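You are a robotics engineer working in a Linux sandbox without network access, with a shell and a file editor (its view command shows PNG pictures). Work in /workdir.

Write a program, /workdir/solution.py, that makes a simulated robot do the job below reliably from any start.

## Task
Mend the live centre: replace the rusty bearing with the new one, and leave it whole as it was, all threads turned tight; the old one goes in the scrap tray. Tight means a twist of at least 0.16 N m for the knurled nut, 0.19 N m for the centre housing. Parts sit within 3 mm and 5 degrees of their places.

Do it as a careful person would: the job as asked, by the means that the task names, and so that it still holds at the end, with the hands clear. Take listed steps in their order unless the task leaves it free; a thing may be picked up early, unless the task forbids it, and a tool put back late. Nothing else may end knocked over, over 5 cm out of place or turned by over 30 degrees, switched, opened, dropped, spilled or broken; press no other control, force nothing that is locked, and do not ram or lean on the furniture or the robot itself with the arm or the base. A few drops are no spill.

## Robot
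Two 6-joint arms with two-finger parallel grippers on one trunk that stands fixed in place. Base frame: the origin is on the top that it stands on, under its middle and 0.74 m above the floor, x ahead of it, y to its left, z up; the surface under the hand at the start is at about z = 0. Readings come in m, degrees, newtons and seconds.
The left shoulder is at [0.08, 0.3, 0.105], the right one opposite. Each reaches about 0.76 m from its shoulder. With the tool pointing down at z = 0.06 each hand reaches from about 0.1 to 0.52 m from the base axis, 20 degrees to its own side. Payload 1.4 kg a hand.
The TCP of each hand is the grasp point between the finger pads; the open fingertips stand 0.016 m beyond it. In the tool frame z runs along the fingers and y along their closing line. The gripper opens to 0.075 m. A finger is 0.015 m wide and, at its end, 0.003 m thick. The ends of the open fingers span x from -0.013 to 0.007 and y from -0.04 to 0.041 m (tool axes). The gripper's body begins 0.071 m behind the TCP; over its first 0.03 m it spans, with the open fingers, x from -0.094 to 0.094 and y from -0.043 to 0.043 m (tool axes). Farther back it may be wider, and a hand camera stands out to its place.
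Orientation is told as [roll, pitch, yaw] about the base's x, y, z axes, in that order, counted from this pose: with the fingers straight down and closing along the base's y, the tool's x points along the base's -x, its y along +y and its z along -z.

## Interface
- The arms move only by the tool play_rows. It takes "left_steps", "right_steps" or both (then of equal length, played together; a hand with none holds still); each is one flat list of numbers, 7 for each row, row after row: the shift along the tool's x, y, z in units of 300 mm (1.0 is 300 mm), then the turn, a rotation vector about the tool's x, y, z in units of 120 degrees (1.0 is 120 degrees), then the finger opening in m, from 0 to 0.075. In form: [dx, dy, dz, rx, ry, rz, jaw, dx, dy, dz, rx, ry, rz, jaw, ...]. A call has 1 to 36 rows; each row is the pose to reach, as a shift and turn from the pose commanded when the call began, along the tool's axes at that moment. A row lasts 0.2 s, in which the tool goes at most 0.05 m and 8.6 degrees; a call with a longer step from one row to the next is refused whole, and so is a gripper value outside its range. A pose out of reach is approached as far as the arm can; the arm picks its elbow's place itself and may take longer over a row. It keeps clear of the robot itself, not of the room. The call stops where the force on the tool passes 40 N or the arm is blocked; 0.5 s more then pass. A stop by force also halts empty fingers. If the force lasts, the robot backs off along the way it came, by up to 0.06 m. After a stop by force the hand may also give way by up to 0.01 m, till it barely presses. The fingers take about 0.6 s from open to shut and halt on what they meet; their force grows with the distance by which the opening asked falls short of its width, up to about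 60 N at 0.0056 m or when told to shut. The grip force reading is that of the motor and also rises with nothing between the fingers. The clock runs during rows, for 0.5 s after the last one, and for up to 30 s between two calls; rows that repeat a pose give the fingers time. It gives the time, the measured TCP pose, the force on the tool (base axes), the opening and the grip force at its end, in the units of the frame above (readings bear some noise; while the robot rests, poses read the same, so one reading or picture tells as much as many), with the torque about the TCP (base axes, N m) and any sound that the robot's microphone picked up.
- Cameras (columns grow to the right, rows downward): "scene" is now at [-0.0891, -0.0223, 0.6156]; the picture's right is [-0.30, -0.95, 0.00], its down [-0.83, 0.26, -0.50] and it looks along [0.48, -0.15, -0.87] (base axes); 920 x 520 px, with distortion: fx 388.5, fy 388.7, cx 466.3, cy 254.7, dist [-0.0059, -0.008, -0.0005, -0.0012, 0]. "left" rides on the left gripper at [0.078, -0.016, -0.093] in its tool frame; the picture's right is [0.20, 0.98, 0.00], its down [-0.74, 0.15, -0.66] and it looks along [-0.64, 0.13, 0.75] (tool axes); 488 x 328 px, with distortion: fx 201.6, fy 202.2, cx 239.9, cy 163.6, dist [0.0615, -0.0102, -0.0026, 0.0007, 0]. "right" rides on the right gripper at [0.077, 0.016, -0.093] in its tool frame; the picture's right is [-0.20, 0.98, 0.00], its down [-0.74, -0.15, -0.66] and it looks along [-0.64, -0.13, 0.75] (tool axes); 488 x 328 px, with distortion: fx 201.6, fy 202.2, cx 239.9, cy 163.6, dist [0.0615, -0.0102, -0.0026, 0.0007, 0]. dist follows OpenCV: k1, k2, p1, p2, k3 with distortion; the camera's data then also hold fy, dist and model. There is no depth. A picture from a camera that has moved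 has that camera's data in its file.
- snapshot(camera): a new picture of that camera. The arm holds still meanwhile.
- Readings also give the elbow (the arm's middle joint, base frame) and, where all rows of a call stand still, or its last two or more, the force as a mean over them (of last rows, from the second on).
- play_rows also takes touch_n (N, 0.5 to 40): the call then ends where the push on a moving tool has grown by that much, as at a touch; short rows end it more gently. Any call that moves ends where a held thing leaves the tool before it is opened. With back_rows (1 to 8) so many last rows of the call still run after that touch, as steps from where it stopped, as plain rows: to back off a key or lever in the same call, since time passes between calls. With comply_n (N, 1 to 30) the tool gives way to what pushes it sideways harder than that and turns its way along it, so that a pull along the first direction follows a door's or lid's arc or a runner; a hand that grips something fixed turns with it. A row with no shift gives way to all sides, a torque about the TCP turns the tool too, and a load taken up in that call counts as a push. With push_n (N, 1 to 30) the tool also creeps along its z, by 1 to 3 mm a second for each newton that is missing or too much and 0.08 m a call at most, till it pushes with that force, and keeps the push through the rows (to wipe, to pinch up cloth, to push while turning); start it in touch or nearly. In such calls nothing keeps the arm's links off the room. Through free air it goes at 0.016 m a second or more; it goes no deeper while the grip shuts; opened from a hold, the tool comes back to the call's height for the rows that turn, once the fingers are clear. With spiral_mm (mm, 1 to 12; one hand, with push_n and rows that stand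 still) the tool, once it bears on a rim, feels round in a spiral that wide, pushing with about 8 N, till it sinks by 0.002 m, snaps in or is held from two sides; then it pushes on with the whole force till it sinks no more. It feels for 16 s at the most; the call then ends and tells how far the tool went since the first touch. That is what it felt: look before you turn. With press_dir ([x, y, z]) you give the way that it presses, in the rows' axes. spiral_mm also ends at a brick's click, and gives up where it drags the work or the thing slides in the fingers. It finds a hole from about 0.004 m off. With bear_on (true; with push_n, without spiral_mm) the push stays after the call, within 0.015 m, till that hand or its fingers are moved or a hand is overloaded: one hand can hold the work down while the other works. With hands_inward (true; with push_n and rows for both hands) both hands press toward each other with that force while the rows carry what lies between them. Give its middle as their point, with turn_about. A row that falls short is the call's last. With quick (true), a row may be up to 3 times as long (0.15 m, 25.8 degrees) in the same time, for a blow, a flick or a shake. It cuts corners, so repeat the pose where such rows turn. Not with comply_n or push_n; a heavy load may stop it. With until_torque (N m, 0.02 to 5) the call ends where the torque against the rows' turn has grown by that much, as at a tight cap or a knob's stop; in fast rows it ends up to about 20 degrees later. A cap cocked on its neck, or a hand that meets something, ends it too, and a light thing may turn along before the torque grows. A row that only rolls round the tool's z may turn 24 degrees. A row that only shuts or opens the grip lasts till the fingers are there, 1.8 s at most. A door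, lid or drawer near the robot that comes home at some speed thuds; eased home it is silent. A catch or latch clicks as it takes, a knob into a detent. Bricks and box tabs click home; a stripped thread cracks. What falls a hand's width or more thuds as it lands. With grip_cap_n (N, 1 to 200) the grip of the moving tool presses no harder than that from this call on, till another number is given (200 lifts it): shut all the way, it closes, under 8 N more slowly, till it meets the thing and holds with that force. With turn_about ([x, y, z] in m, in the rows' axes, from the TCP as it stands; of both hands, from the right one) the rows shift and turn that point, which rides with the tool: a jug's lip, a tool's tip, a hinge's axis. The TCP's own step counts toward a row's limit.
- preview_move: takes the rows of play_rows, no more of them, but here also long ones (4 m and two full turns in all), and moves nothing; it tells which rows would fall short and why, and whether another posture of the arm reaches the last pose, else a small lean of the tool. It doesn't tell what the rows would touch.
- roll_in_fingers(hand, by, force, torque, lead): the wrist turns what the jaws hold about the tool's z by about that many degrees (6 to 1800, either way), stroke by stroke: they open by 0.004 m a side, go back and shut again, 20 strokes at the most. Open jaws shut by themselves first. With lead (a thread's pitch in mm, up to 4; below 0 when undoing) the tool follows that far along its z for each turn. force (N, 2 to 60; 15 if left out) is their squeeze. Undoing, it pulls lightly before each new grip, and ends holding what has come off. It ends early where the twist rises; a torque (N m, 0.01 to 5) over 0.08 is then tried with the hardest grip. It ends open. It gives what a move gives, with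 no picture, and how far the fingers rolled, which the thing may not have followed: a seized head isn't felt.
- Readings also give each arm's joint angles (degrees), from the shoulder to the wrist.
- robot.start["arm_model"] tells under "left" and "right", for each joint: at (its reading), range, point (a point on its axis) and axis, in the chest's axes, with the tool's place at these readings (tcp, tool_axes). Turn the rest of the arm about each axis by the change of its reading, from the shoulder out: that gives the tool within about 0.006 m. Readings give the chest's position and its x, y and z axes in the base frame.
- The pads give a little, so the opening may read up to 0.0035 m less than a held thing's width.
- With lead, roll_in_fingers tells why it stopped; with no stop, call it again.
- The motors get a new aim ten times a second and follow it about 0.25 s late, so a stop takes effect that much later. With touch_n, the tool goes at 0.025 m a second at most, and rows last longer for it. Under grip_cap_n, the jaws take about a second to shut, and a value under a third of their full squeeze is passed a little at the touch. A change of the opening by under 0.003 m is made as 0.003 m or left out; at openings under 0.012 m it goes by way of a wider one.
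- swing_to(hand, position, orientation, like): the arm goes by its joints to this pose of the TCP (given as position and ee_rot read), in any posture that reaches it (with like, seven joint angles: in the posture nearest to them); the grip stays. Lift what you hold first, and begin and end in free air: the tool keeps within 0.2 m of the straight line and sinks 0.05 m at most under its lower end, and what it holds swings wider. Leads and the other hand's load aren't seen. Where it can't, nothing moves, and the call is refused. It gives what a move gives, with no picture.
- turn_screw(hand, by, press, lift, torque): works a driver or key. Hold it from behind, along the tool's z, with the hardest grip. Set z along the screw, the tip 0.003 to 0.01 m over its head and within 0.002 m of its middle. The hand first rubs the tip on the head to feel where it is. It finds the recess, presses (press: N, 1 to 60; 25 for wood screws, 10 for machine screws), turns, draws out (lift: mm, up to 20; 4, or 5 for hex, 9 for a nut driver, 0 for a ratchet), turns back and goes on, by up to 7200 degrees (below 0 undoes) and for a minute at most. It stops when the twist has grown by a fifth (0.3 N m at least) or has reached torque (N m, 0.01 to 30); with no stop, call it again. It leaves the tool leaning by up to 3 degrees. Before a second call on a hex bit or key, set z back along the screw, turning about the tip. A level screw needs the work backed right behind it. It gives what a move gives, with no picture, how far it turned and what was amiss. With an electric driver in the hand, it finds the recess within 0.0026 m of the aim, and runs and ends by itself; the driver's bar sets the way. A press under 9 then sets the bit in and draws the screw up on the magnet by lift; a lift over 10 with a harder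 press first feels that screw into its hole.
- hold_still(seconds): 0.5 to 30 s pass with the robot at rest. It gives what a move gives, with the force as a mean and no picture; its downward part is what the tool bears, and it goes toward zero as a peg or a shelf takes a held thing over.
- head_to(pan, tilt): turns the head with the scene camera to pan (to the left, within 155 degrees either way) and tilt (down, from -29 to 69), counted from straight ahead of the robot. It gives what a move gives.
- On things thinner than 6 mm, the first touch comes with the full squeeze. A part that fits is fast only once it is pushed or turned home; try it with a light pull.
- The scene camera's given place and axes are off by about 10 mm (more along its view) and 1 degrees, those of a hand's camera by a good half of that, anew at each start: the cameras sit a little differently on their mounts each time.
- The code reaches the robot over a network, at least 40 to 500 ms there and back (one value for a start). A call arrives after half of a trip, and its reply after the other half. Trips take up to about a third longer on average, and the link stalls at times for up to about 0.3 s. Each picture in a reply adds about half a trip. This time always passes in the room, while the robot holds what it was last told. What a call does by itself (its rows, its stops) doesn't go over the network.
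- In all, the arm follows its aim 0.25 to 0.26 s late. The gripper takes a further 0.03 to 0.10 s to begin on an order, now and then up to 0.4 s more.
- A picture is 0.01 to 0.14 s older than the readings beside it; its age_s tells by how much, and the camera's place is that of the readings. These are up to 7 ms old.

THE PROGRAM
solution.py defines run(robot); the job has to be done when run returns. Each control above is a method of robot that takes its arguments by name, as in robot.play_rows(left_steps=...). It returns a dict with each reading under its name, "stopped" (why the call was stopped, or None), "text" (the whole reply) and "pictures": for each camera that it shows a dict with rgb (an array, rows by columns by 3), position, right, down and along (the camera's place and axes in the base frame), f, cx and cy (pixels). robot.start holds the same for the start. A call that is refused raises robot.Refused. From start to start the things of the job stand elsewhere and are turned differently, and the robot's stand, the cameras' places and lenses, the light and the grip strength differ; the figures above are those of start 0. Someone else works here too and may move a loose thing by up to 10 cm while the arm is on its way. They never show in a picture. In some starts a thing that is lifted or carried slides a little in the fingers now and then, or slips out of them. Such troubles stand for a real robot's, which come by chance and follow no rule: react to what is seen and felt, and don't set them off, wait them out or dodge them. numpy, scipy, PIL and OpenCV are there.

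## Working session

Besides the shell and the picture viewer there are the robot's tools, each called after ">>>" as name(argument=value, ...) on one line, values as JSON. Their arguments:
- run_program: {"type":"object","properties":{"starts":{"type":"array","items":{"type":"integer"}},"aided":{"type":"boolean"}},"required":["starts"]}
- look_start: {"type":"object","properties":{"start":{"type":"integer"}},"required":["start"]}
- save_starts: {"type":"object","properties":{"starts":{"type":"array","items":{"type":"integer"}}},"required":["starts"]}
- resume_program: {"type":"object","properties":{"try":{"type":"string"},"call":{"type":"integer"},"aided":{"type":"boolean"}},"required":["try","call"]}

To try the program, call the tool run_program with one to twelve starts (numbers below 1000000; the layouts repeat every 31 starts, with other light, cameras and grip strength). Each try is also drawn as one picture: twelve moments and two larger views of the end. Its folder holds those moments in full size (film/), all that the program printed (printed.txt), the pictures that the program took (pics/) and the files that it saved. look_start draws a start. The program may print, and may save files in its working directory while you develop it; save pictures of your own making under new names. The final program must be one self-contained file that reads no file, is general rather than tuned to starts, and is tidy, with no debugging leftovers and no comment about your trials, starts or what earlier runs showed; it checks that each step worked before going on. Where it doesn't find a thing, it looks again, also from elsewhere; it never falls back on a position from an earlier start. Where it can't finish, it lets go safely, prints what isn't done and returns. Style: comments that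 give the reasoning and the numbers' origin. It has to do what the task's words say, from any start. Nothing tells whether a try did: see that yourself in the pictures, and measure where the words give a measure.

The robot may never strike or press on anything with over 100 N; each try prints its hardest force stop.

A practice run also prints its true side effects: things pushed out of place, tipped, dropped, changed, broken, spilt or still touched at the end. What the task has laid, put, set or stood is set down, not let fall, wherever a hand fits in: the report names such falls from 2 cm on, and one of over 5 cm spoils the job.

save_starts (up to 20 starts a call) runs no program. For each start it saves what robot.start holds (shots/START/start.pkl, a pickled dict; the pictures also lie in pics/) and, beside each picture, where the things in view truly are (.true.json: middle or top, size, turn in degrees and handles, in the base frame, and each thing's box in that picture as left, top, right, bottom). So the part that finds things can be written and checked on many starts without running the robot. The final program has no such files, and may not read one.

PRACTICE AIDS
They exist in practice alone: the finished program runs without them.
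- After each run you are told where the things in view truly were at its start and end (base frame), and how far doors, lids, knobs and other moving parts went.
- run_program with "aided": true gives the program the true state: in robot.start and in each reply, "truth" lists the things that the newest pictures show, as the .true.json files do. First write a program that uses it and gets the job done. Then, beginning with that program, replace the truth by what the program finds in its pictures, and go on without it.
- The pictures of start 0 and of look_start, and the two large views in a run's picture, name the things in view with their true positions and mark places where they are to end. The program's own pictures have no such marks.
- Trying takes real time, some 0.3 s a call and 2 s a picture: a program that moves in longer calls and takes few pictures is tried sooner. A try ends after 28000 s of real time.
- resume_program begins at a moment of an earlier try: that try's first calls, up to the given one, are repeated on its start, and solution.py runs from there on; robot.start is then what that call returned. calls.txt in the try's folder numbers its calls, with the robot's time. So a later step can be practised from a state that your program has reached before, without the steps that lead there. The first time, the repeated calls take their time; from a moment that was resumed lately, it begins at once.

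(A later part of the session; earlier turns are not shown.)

>>> run_program(starts=[1,2,5,7,10,12,13,16], aided=true)

```text
start 1: the program ran to its end; ended at 508 s after 283 calls; force stops 0; side effects: none; picture: runs/040_start1/film.png
truly, at the start (base frame, m): new bearing middle [0.225, 0.278, 0.006], turned 112.0 degrees; centre housing middle [0.19, 0.19, 0.124], turned -90.0 degrees; scrap top [0.2, -0.14, 0.004], turned -88.0 degrees; leaflet middle [0.468, 0.167, 0.133], turned -84.0 degrees; scrap tray middle [0.2, -0.14, 0.013], turned -88.0 degrees
truly, at the end (base frame, m): new bearing middle [0.188, 0.022, 0.006], turned 24.0 degrees; brass sleeve middle [0.233, 0.225, 0.017], turned -8.0 degrees; thrust race middle [0.242, -0.273, 0.006], turned 154.0 degrees; black distance ring middle [0.025, 0.144, 0.004], turned -107.0 degrees; red bearing middle [0.339, 0.045, 0.005], turned -24.0 degrees; green seal middle [0.172, 0.327, 0.004], turned -55.0 degrees; knurled nut middle [0.221, 0.122, 0.013], turned -57.0 degrees; centre housing middle [0.263, 0.512, 0.024], turned 84.0 degrees; scrap top [0.2, -0.14, 0.004], turned -88.0 degrees; scrap tray middle [0.2, -0.14, 0.013], turned -88.0 degrees; leaflet middle [0.468, 0.167, 0.133], turned -84.0 degrees

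start 2: the program ran to its end; ended at 531 s after 312 calls; force stops 0; side effects: none; picture: runs/040_start2/film.png
truly, at the start (base frame, m): new bearing middle [0.187, 0.076, 0.006], turned 82.0 degrees; centre housing middle [0.19, -0.11, 0.124], turned -90.0 degrees; scrap top [0.2, -0.44, 0.004], turned -88.0 degrees; scrap tray middle [0.2, -0.44, 0.013], turned -88.0 degrees; leaflet middle [0.391, -0.203, 0.133], turned -94.0 degrees
truly, at the end (base frame, m): new bearing middle [0.194, -0.409, 0.01], turned -142.0 degrees; brass sleeve middle [0.217, -0.306, 0.013], turned -147.0 degrees; thrust race middle [0.129, -0.125, 0.011], turned 25.0 degrees; black distance ring middle [0.205, -0.614, 0.004], turned 158.0 degrees; green seal middle [0.237, 0.006, 0.004], turned -51.0 degrees; knurled nut middle [0.206, 0.08, 0.006], turned -42.0 degrees; rusty bearing middle [0.129, -0.082, 0.011], turned 21.0 degrees; scrap top [0.2, -0.44, 0.004], turned -88.0 degrees; scrap tray middle [0.2, -0.44, 0.013], turned -88.0 degrees; leaflet middle [0.391, -0.203, 0.133], turned -94.0 degrees
Brass spacer: the brass spacer slipped out; trying again.

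start 5: the program ran to its end; ended at 528 s after 295 calls; force stops 0; side effects: none; picture: runs/040_start5/film.png
truly, at the start (base frame, m): new bearing middle [0.175, 0.037, 0.006], turned 51.0 degrees; centre housing middle [0.19, -0.21, 0.124], turned -90.0 degrees; scrap top [0.2, -0.54, 0.004], turned -88.0 degrees; leaflet middle [0.442, -0.198, 0.133], turned -87.0 degrees; scrap tray middle [0.2, -0.54, 0.013], turned -88.0 degrees
truly, at the end (base frame, m): new bearing middle [0.125, -0.146, 0.01], turned 40.0 degrees; brass sleeve middle [0.125, -0.673, 0.013], turned -110.0 degrees; red bearing middle [0.148, -0.128, 0.005], turned -13.0 degrees; green seal middle [0.197, -0.088, 0.004], turned -70.0 degrees; knurled nut middle [0.299, -0.111, 0.006], turned -107.0 degrees; centre housing middle [0.412, -0.518, 0.024], turned 83.0 degrees; rusty bearing middle [0.277, 0.016, 0.006], turned -90.0 degrees; leaflet middle [0.442, -0.198, 0.133], turned -87.0 degrees; scrap tray middle [0.2, -0.54, 0.013], turned -88.0 degrees

start 7: the program ran to its end; ended at 511 s after 284 calls; force stops 0; side effects: none; picture: runs/040_start7/film.png
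truly, at the start (base frame, m): new bearing middle [0.144, -0.199, 0.006], turned 69.0 degrees; centre housing middle [0.212, -0.156, 0.124], turned -45.0 degrees; scrap top [0.453, -0.382, 0.004], turned -43.0 degrees; scrap tray middle [0.453, -0.382, 0.013], turned -43.0 degrees; leaflet middle [0.332, 0.076, 0.133], turned -28.0 degrees
truly, at the end (base frame, m): new bearing middle [0.368, -0.107, 0.006], turned 19.0 degrees; brass sleeve middle [0.182, -0.021, 0.013], turned -16.0 degrees; thrust race middle [0.441, -0.21, 0.006], turned -39.0 degrees; black distance ring middle [0.153, -0.142, 0.014], turned 34.0 degrees; red bearing middle [0.468, -0.403, 0.009], turned -100.0 degrees; green seal middle [0.231, -0.221, 0.015], turned -97.0 degrees; knurled nut middle [0.177, -0.198, 0.015], turned -57.0 degrees; rusty bearing middle [0.282, -0.052, 0.006], turned 38.0 degrees; scrap top [0.453, -0.382, 0.004], turned -43.0 degrees; leaflet middle [0.332, 0.076, 0.133], turned -28.0 degrees; scrap tray middle [0.453, -0.382, 0.013], turned -43.0 degrees

start 10: the program ran to its end; ended at 604 s after 332 calls; force stops 0; side effects: none; picture: runs/040_start10/film.png
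truly, at the start (base frame, m): new bearing middle [0.112, -0.075, 0.006], turned 68.0 degrees; centre housing middle [0.14, -0.16, 0.124], turned -90.0 degrees; scrap tray middle [0.15, -0.49, 0.013], turned -88.0 degrees; leaflet middle [0.355, -0.071, 0.133], turned -87.0 degrees
truly, at the end (base frame, m): new bearing middle [0.259, -0.629, 0.006], turned -100.0 degrees; brass sleeve middle [0.138, 0.026, 0.007], turned -83.0 degrees; thrust race middle [0.165, -0.034, 0.006], turned -66.0 degrees; black distance ring middle [0.188, -0.666, 0.004], turned 114.0 degrees; red bearing middle [-0.055, -0.071, 0.005], turned -71.0 degrees; green seal middle [0.197, -0.444, 0.029], turned -180.0 degrees; knurled nut middle [0.138, -0.215, 0.016], turned -174.0 degrees; centre housing middle [0.356, -0.49, 0.078], turned 86.0 degrees; rusty bearing middle [0.172, -0.11, 0.016], turned -97.0 degrees; scrap tray middle [0.15, -0.49, 0.013], turned -88.0 degrees

start 12: the program ran to its end; ended at 508 s after 291 calls; force stops 0; side effects: none; picture: runs/040_start12/film.png
truly, at the start (base frame, m): new bearing middle [0.287, -0.085, 0.006], turned -60.0 degrees; centre housing middle [0.19, -0.16, 0.124], turned -90.0 degrees; leaflet middle [0.448, -0.104, 0.133], turned -88.0 degrees; scrap tray middle [0.2, -0.49, 0.013], turned -88.0 degrees
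truly, at the end (base frame, m): new bearing middle [0.188, 0.007, 0.013], turned -69.0 degrees; brass sleeve middle [0.172, -0.265, 0.007], turned -166.0 degrees; thrust race middle [0.265, 0.023, 0.006], turned -11.0 degrees; red bearing middle [0.181, -0.664, 0.005], turned 175.0 degrees; green seal middle [0.176, -0.119, 0.024], turned -5.0 degrees; knurled nut middle [0.22, -0.472, 0.01], turned 35.0 degrees; centre housing middle [0.415, -0.493, 0.024], turned 95.0 degrees; rusty bearing middle [0.208, 0.018, 0.006], turned -77.0 degrees; scrap top [0.2, -0.49, 0.004], turned -88.0 degrees; leaflet middle [0.448, -0.104, 0.133], turned -88.0 degrees

start 13: the program ran to its end; ended at 541 s after 278 calls; force stops 1, the hardest at 42 N; side effects: none; picture: runs/040_start13/film.png
truly, at the start (base frame, m): new bearing middle [0.259, -0.177, 0.006], turned 34.0 degrees; centre housing middle [0.19, -0.21, 0.124], turned -90.0 degrees; scrap top [0.2, -0.54, 0.004], turned -88.0 degrees; leaflet middle [0.465, -0.127, 0.133], turned -100.0 degrees; scrap tray middle [0.2, -0.54, 0.013], turned -88.0 degrees
truly, at the end (base frame, m): new bearing middle [0.177, -0.165, 0.026], turned 115.0 degrees; brass sleeve middle [0.25, -0.345, 0.013], turned -58.0 degrees; thrust race middle [0.256, -0.056, 0.006], turned -83.0 degrees; black distance ring middle [0.097, -0.515, 0.004], turned -175.0 degrees; red bearing middle [0.228, -0.417, 0.012], turned -149.0 degrees; green seal middle [0.206, -0.441, 0.004], turned -165.0 degrees; knurled nut middle [0.244, -0.401, 0.006], turned -24.0 degrees; centre housing middle [0.219, 0.11, 0.024], turned 175.0 degrees; rusty bearing middle [0.202, -0.267, 0.016], turned -166.0 degrees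; leaflet middle [0.465, -0.127, 0.133], turned -100.0 degrees; scrap tray middle [0.2, -0.54, 0.013], turned -88.0 degrees

start 16: the program ran to its end; ended at 469 s after 277 calls; force stops 0; side effects: none; picture: runs/040_start16/film.png
truly, at the start (base frame, m): new bearing middle [0.227, 0.175, 0.006], turned -84.0 degrees; centre housing middle [0.19, -0.06, 0.124], turned -90.0 degrees; leaflet middle [0.38, 0.065, 0.133], turned -90.0 degrees; scrap tray middle [0.2, -0.39, 0.013], turned -88.0 degrees
truly, at the end (base frame, m): new bearing middle [0.193, -0.136, 0.011], turned 106.0 degrees; brass sleeve middle [0.139, -0.133, 0.012], turned -144.0 degrees; thrust race middle [0.212, 0.058, 0.006], turned -99.0 degrees; black distance ring middle [0.233, -0.419, 0.008], turned 173.0 degrees; red bearing middle [0.044, 0.117, 0.005], turned -114.0 degrees; green seal middle [0.1, 0.023, 0.004], turned -78.0 degrees; knurled nut middle [0.138, 0.059, 0.006], turned -9.0 degrees; centre housing middle [0.385, -0.312, 0.078], turned 49.0 degrees; rusty bearing middle [0.239, -0.409, 0.026], turned 160.0 degrees; scrap top [0.2, -0.39, 0.004], turned -88.0 degrees; scrap tray middle [0.2, -0.39, 0.013], turned -88.0 degrees; leaflet middle [0.38, 0.065, 0.133], turned -90.0 degrees
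```

```bash
cd /workdir; wc -l dev/src/*.py; ls dev; ls runs | tail -20; cat dev/src/a_geometry.py dev/src/b_arm.py
```

```text
  154 dev/src/a_geometry.py
  237 dev/src/b_arm.py
  155 dev/src/c_space.py
  242 dev/src/d_vision.py
  153 dev/src/e_things.py
  377 dev/src/f_bench.py
  533 dev/src/g_job.py
 1851 total
__pycache__
aims.py
arm3.py
build.py
dry.py
dset.py
e1.py
e10.py
e2.py
e3.py
e4.py
e5.py
e6.py
e7.py
e8.py
e9.py
ed.py
fing.py
fit_body.py
fit_body2.py
fit_err.py
fixcal.py
hook.py
inject.py
kin.py
kin2.py
lib0.py
lib1.py
lib2.py
logs.py
m1.py
mkset.py
mont.py
replay.py
src
vis0.py
vis1.py
viz.py
x1.py
x10.py
x11.py
x12.py
x2.py
x3.py
x4.py
x5.py
x6.py
x7.py
x8.py
x9.py
037_start66
037_start69
037_start77
037_start81
037_start86
037_start90
037_start92
037_start97
037_start99
038_start4
039_start4
039_start9
040_start1
040_start10
040_start12
040_start13
040_start16
040_start2
040_start5
040_start7
"""Mend the live centre: strip it down to the rusty bearing, swap that, and build it up again.

The head camera lays out the table.  One arm does the job, steered by its hand camera: each look
at the fixture corrects the arm's joint offsets, and each loose part is looked at before it is
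taken.  Lengths are in m, angles in degrees, unless a comment says otherwise.  A "pose" is
[x, y, z, yaw, tilt] of the TCP; a positive tilt leans the fingers away from the hand camera.
"""
from dataclasses import dataclass

import cv2
import numpy as np
from scipy.spatial.transform import Rotation

UP = np.array([0.0, 0.0, 1.0])
TOOL_DOWN = np.diag([-1.0, 1.0, -1.0])      # the tool's axes where ee_rot reads zero
RANDOM = np.random.default_rng(0)


class Trouble(Exception):
    """A step did not work out."""


class Missed(Trouble):
    """The fingers shut on less than the part."""


# ---------------------------------------------------------------- geometry

def sind(a):
    return np.sin(np.radians(a))


def cosd(a):
    return np.cos(np.radians(a))


def atand(y, x):
    return np.degrees(np.arctan2(y, x))


def wrap(a):
    return (a + 180) % 360 - 180


def norm(v):
    return np.linalg.norm(v, axis=-1)


def stack(*columns):
    return np.stack(np.broadcast_arrays(*columns), -1).astype(float)


def lattice(*axes):
    """All combinations of the given values, one to a row."""
    return stack(*np.meshgrid(*axes, indexing="ij")).reshape(-1, len(axes))


def about(axis, angle):
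    """Rotation matrices about x (0), y (1) or z (2)."""
    i, j = (axis + 1) % 3, (axis + 2) % 3
    R = np.zeros(np.shape(angle) + (3, 3))
    R[..., axis, axis] = 1
    R[..., i, i] = R[..., j, j] = cosd(angle)
    R[..., j, i] = sind(angle)
    R[..., i, j] = -sind(angle)
    return R


def frame(p, R=np.eye(3)):
    M = np.zeros(np.broadcast_shapes(np.shape(p)[:-1], R.shape[:-2]) + (4, 4))
    M[..., :3, :3], M[..., :3, 3], M[..., 3, 3] = R, p, 1
    return M


def inverse(M):
    return np.linalg.inv(M)


def apply(M, points):
    return points @ np.swapaxes(M[..., :3, :3], -1, -2) + M[..., None, :3, 3]


def nudge(x):
    """The frame of a shift and a rotation vector (radians)."""
    return frame(x[..., :3], Rotation.from_rotvec(x[..., 3:]).as_matrix())


def nudge_of(M):
    return np.concatenate([M[..., :3, 3], Rotation.from_matrix(M[..., :3, :3]).as_rotvec()], -1)


def tool_frame(pose):
    return frame(pose[..., :3], about(2, pose[..., 3]) @ about(1, -pose[..., 4]) @ TOOL_DOWN)


def pose_of(M):
    return np.r_[M[:3, 3], atand(-M[0, 1], M[1, 1]), atand(-M[2, 0], -M[2, 2])]


def moved(pose, by=(0, 0, 0), yaw=0):
    return pose + np.r_[by, yaw, 0]


class Chain:
    """Closed-form kinematics of one arm, from robot.start["arm_model"].

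    Joints 2 to 4 bend in the upright plane that joint 1 turns; 5 and 6 cross in the wrist.
    The left arm's angles are mirrored so that one set of formulas serves both.
    """
    REAL = [0, 1, 3, 4, 5, 6]               # the third of the seven readings is no joint
    MIDDLE = np.array([0, 0, 0, 0, 90, 0])

    def __init__(self, model, chest):
        points = np.array(model["point"])[self.REAL] + chest
        axes = np.array(model["axis"])[self.REAL]
        self.sign = np.where([1, 0, 0, 0, 1, 1], axes[0, 2], 1)
        self.limits = np.sort(self.mirror(np.array(model["range"])[self.REAL].T), 0)
        wrist = points[5] + axes[5] * ((points[4] - points[5]) @ axes[5])
        self.base = np.r_[points[0, :2], points[1, 2]]
        self.out = norm(points[1] - self.base)
        self.links = norm(np.diff([*points[1:4], wrist], axis=0))
        at = self.mirror(np.array(model["at"])[self.REAL])
        forearm = points[3] - points[2]
        self.crook = at[1] + at[2] - atand(norm(forearm[:2]), forearm[2])
        self.hand = np.array(model["tool_axes"]) @ (np.array(model["tcp"]) + chest - wrist)

    def mirror(self, q):
        return (q - self.MIDDLE) * self.sign + self.MIDDLE

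    def skeleton(self, q):
        """Shoulder, elbow, end of the forearm and wrist."""
        lean = np.cumsum(q[..., 1:4], -1) - [0, self.crook, 0]
        sums = np.triu(np.ones((4, 4)))[1:] * self.links[:, None]
        r = self.out + sind(lean) @ sums
        return self.base + stack(r * cosd(q[..., :1]), r * sind(q[..., :1]), cosd(lean) @ sums)

    def forward(self, q):
        R = (about(2, q[..., 0]) @ about(1, q[..., 1:4].sum(-1) - 180) @ about(0, 90 - q[..., 4])
             @ about(2, -q[..., 5]) @ TOOL_DOWN)
        return frame(self.skeleton(q)[..., 3, :] + R @ self.hand, R)

    def joints(self, M):
        """The elbow-up angles for these tool frames; a stretched arm where they are too far."""
        upper, fore, last = self.links
        wrist = M[..., :3, 3] - M[..., :3, :3] @ self.hand - self.base
        turn = atand(wrist[..., 1], wrist[..., 0])
        R = about(2, -turn) @ M[..., :3, :3] @ TOOL_DOWN
        lean = 180 + atand(R[..., 0, 2], R[..., 2, 2])
        r = norm(wrist[..., :2]) - self.out - last * sind(lean)
        z = wrist[..., 2] - last * cosd(lean)
        bend = np.degrees(np.arccos(np.clip((r * r + z * z - upper ** 2 - fore ** 2) / (2 * upper * fore), -1, 1)))
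        shoulder = atand(r, z) - atand(fore * sind(bend), upper + fore * cosd(bend))
        return stack(turn, shoulder, bend + self.crook, lean - shoulder - bend - self.crook,
                     90 + np.degrees(np.arcsin(R[..., 1, 2])), -atand(R[..., 1, 0], R[..., 1, 1]))
from a_geometry import *


# ---------------------------------------------------------------- one arm

class Arm:
    """Moves one arm along poses, making up for its soft joints.

    The tool truly is where it would be with `error` added to the model: six joint offsets, a shift
    of the base and two tilts of it.  Each look at the fixture improves that estimate, as in a
    Kalman filter with the mean `steady` and the covariance `doubt`.
    """
    # A joint gives way by its torque over STIFFNESS (N m / rad), and friction leaves it short of
    # its aim by SHORTFALL (going up, going down).  Both are ratios of aims to readings.
    STIFFNESS = np.array([80, 80, 80, 10, 10, 10.0])
    SHORTFALL = np.array([[0.55, 1.1, 0.9, 1.25, 1.0, 1.05], [-0.55, -1.3, -1.0, -1.15, -1.0, -1.05]])
    PLAY = np.array([0.27, 0.07, 0.03, 0.13, 0.15, 0.15])   # a link trails its motor so far, by the hand camera
    # The usual error and its spread: "2 to 6 degrees" in all, most of it in the light wrist.
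    USUAL = np.array([0, 0.4, 0.4, 0, -0.6, 0, 0, 0, 0, -0.2, -0.8])
    SPREAD = np.array([0.6, 0.7, 0.7, 2.6, 1.4, 3.2, 0.03, 0.03, 0.03, 0.35, 0.35])
    DRIFT = np.array([0.15, 0.2, 0.2, 0.35, 0.3, 0.5, 0.0003, 0.0003, 0.0003, 0.02, 0.02])    # from look to look
    SHY = np.array([[1.0], [-1.0]])         # an aim right at a joint's end counts as out of reach

    def __init__(self, robot, side):
        self.robot, self.side = robot, side
        self.chain = Chain(robot.start["arm_model"][side], np.array(robot.start["chest position"]))
        self.base = self.chain.base[:2]
        self.error, self.steady, self.doubt, self.calibrated = self.USUAL, self.USUAL, np.diag(self.SPREAD ** 2), False
        self.trust_middle()
        self.shortfall = self.SHORTFALL.copy()
        self.berth, self.barred = 0.0, []   # more room to its own body, and the poses that taught it
        self.span = 0.053
        self.whim = 0.0                     # the yaw it prefers, counted from its own line
        self.load = 0.0                     # weight in the fingers, N
        self.held = self.grasp = None       # the part in the fingers, and its frame in the tool's
        self.taken = self.pinch = None      # that frame as it was taken; the opening when it was last seen
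        self.at_shaft = False               # what it holds is round the shaft or right over it
        self.camera = self.told_camera = None   # the camera's frame in the tool's: true, and as told
        self.table = None                   # the table's colour in that camera
        self.aim, self.adrift = None, True  # the commanded joint angles; whether they are only a guess
        self.read(robot.start)
        self.jaw = min(self.opening, 0.075)

    def read(self, reply):
        def reading(name):
            return np.array(reply[f"{self.side}_{name}"], float)
        R = Rotation.from_euler("xyz", reading("ee_rot"), degrees=True).as_matrix() @ TOOL_DOWN
        # The angles and the pose are rounded separately, so their mean is finer than either.
        self.take_in((self.chain.mirror(reading("joint angles")[Chain.REAL]) + self.chain.joints(frame(reading("position"), R))) / 2)
        self.opening, self.stopped = float(reading("opening")), reply.get("stopped") or ""

    def take_in(self, motors):
        self.q = motors if self.aim is None else motors - self.PLAY * np.tanh((self.aim - motors) / 0.4)

    def footing(self, error):
        foot = frame(np.r_[self.base, 0])
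        return foot @ frame(error[..., 6:9], about(0, error[..., 9]) @ about(1, error[..., 10])) @ inverse(foot)

    def placed(self, readings, error):
        """The tool's true frames at these readings."""
        return self.footing(error) @ self.chain.forward(readings + error[..., :6])

    def trust_middle(self):
        """In the middle of its reach the hand is only "some millimetres" off, so the errors cancel there."""
        middle = np.r_[self.base + [0.34, 0], 0.12, 0, 0]
        steps = np.r_[np.zeros((1, 11)), np.diag(0.01 * self.SPREAD)]
        off = self.placed(self.chain.joints(tool_frame(middle)), self.steady + steps)[:, :3, 3] - middle[:3]
        slopes = (off[1:] - off[0]).T / (0.01 * self.SPREAD)
        gain = self.doubt @ slopes.T @ np.linalg.inv(slopes @ self.doubt @ slopes.T + 0.003 ** 2 * np.eye(3))
        self.error = self.steady = self.steady + gain @ ([-0.001, 0, 0.002] - off[0])
        self.doubt = self.doubt - gain @ slopes @ self.doubt

    def learn(self, error, before, after):
        """Takes in the error that a look gave, with its covariances before and after the look."""
        gain = self.doubt @ np.linalg.inv(before)
        self.steady, self.doubt = self.steady + gain @ (error - self.steady), self.doubt - gain @ (before - after) @ gain.T
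        self.error, self.calibrated = error, True

    @property
    def tool(self):
        return self.placed(self.q, self.error)

    @property
    def pose(self):
        return pose_of(self.tool)

    def bearing_to(self, point):
        return atand(point[..., 1] - self.base[1], point[..., 0] - self.base[0])

    def joints(self, poses):
        """The readings at these poses.  Up high joint 4 runs out, and the tool leans outward as it must."""
        M = inverse(self.footing(self.error)) @ tool_frame(poses)
        for _ in range(6):
            q = self.chain.joints(M) - self.error[:6]
            excess = np.clip(q[..., 3] - self.chain.limits[1, 3] + 2.5, 0, 25)
            if excess.max() < 0.3:
                break
            M[..., :3, :3] = about(2, q[..., 0]) @ about(1, -excess) @ about(2, -q[..., 0]) @ M[..., :3, :3]
        return q

    def sag(self, q, load):
        z = self.chain.forward(q + np.r_[np.zeros((1, 6)), 0.01 * np.eye(6)])[:, 2, 3]
        return np.degrees(load * (z[1:] - z[0]) / np.radians(0.01) / self.STIFFNESS)

    def play(self, aims, jaws, **options):
        """Sends joint aims as rows; tells whether they ran to their end."""
        M = self.chain.forward(np.r_[[self.aim], aims])
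        steps = nudge_of(inverse(M[:-1]) @ M[1:])
        # Quick rows may be 0.15 m and 25.8 degrees long; a row that is split comes out a little longer.
        sizes = np.maximum(norm(steps[:, :3]) / 0.12, norm(steps[:, 3:]) / np.radians(25))
        parts = np.where(sizes < 1, 1, 1.3 * sizes + 1).astype(int)
        aims = np.vstack([np.linspace(a, b, n + 1)[1:] for a, b, n in zip([self.aim, *aims], aims, parts)])
        jaws = np.repeat(np.broadcast_to(jaws, len(parts)), parts)
        for first in range(0, len(aims), 36):
            some = slice(first, first + 36)
            rows = nudge_of(inverse(self.chain.forward(self.aim)) @ self.chain.forward(aims[some]))
            rows = np.c_[rows[:, :3] / 0.3, rows[:, 3:] / np.radians(120), jaws[some]]
            reply = self.robot.play_rows(**{self.side + "_steps": rows.ravel().tolist()}, quick=True, **options)
            done = not (reply["stopped"] or "as far as the arm can" in reply["text"])
            self.aim, self.jaw = aims[some][-1] if done else None, jaws[some][-1]
            self.read(reply)
            if not done:
                self.load *= "left the tool" not in self.stopped
                if "would meet" in reply["text"]:
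                    self.balk(aims[-1])
                return False
        return True

    def balk(self, aim):
        """The robot keeps wider of its own body than was reckoned; such a pose is avoided from now on."""
        self.berth = min(self.berth + 0.003, 0.009)
        self.barred.append(pose_of(self.placed(aim, self.error)))
        if norm(self.pose[:3] - self.barred[-1][:3]) > 0.02:     # an aim leads the hand by up to 1 cm
            raise Trouble("the arm would meet the robot's own body")

    def anchor(self):
        """Rows count from the commanded pose; this makes it known by commanding the present one."""
        self.aim = np.clip(self.q + self.sag(self.q, self.load), *self.chain.limits + self.SHY)
        M, like = self.chain.forward(self.aim), np.zeros(7)
        like[Chain.REAL] = self.chain.mirror(self.aim)
        angles = Rotation.from_matrix(M[:3, :3] @ TOOL_DOWN).as_euler("xyz", degrees=True)
        try:
            self.read(self.robot.swing_to(hand=self.side, position=M[:3, 3].tolist(),
                                          orientation=angles.tolist(), like=like.tolist()))
            self.adrift = False
        except self.robot.Refused:          # too near its own body: right to a degree until the next move
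            self.adrift = True

    def follow(self, poses, **options):
        return self.steer(self.joints(np.array(poses)), **options)

    def steer(self, goals, jaw=None, rest=0, load=None, learn=0.0, **options):
        """One row to a set of angles, and `rest` more at the last; each joint is led by its shortfall."""
        def band(q, weight):                # friction grows with the load on shoulder and elbow
            return self.shortfall + np.outer([0.4, -0.4], np.abs(self.sag(q, weight)) * [0, 1, 1, 0, 0, 0])
        if self.aim is None or self.adrift:
            self.anchor()
        load = self.load if load is None else load
        lead = np.clip(self.aim - self.q - self.sag(self.q, self.load), *band(self.q, self.load)[::-1])
        last, way, aims = self.q.copy(), np.zeros(6), []
        for q in goals:
            going = np.abs(q - last) > 0.06
            way[going], last[going] = np.sign(q - last)[going], q[going]
            up, down = band(q, load)
            aims.append(q + np.select([way > 0, way < 0], [up, down], lead) + self.sag(q, load))
        self.load = load
        aims = np.clip(aims, *self.chain.limits + self.SHY)
        # The fingers move in rows of their own, which last until they are there.
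        rows = [(self.aim, self.jaw)]
        for aim, opening in zip(aims, np.broadcast_to(self.jaw if jaw is None else jaw, len(aims))):
            rows += [(rows[-1][0], opening)] * int(abs(opening - rows[-1][1]) > 1e-4) + [(aim, opening)]
        done = self.play(*map(np.array, zip(*rows[1:], *rows[-1:] * rest)), **options)
        if done and learn:
            for j in np.flatnonzero(way):
                self.shortfall[int(way[j] < 0), j] += learn * np.clip(goals[-1, j] - self.q[j], -0.8, 0.8)
            self.shortfall = np.clip(self.shortfall, self.SHORTFALL - 1.2, self.SHORTFALL + 1.2)
        return done

    def line(self, pose, step=0.02, **options):
        here = self.pose
        change = pose - here
        change[3] = wrap(change[3])
        n = int(max(norm(change[:3]) / step, norm(change[3:]) / 12)) + 1
        shares = np.r_[np.arange(1, n), [n - 0.25] * (n > 1), n] / n    # a short last row ends gently
        return self.follow(here + shares[:, None] * change, **options)

    def settle(self, pose, within=0.002):
        """Goes to a pose in free air; the joints stick and slip, so it may take a few goes."""
        for _ in range(3):
            if norm(self.pose[:3] - pose[:3]) > within:
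                self.line(pose, rest=2, learn=0.3)

    def plumb(self, point, target, beyond):
        """Lowers a point of the tool through a target just below it, to within about 0.6 mm.

        Only the light wrist joints aim, always arriving from the same side.  Then only the shoulder
        moves, which near its own height goes straight down, while friction holds all the others.
        """
        wrist, shoulder, usual = np.array([0, 0, 0, 1, 1, 0]), np.array([0, 1, 0, 0, 0, 0]), self.shortfall.copy()
        for tries_left in range(5, -1, -1):
            at = apply(self.placed(self.q + np.r_[np.zeros((1, 6)), 0.01 * np.eye(6)], self.error), point[None])[:, 0]
            slopes = (at[1:] - at[0]).T / 0.01
            turn = np.linalg.pinv(slopes * (wrist + shoulder)) @ (target - at[0])
            say("  plumb miss", (slopes @ (turn * wrist) * 1000)[:2], "over", round((at[0, 2] - target[2]) * 1000, 1))  #DEV
            if norm(slopes @ (turn * wrist)) < 0.0006 or not tries_left:
                break
            self.steer(self.q + wrist * (turn.clip(-2.5, 2.5) - [[1.5], [1.5], [0.4], [0]]), rest=1, learn=0.7)
        check_held(self)  #DEV
        self.steer(self.q + shoulder * (turn - beyond / slopes[2, 1]) * np.linspace(0, 1, 5)[1:, None], rest=1)
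        self.shortfall = usual

    def touch_down(self, pose, beyond=0.014):
        """Lowers to a pose and on until something bears the hand; gives the height over the pose."""
        for depth in np.arange(0.005, beyond, 0.004):
            self.line(moved(pose, -depth * UP), step=0.008, rest=1)
            over = self.pose[2] - pose[2]
            if over + depth > 0.003:        # in free air the hand ends within 2 mm of its aim
                break
        say(f"  touch: over {over*1000:.1f} depth {depth*1000:.0f} side {(self.pose-pose)[:2]*1000}")  #DEV
        return over

    def grip(self, jaw, **options):
        """Stops pushing, then moves the fingers."""
        self.follow([self.pose] * 2, jaw=[self.jaw, jaw], **options)

    def shut_on(self, part, force):
        self.grip(0.0, grip_cap_n=force)
        if not self.has(part):
            raise (Missed if self.opening < part.width else Trouble)(f"the fingers shut to {self.opening * 1000:.0f} mm, which is not its width")

    def has(self, part, slid=False):
        """The pads give by about 1 mm; a tapered part gets narrower as it slides out."""
        return self.jaw == 0 and -0.002 - slid * part.taper < self.opening + 0.001 - part.width < 0.002

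    @property
    def held_at(self):
        return (self.tool @ self.grasp)[:3, 3]
```

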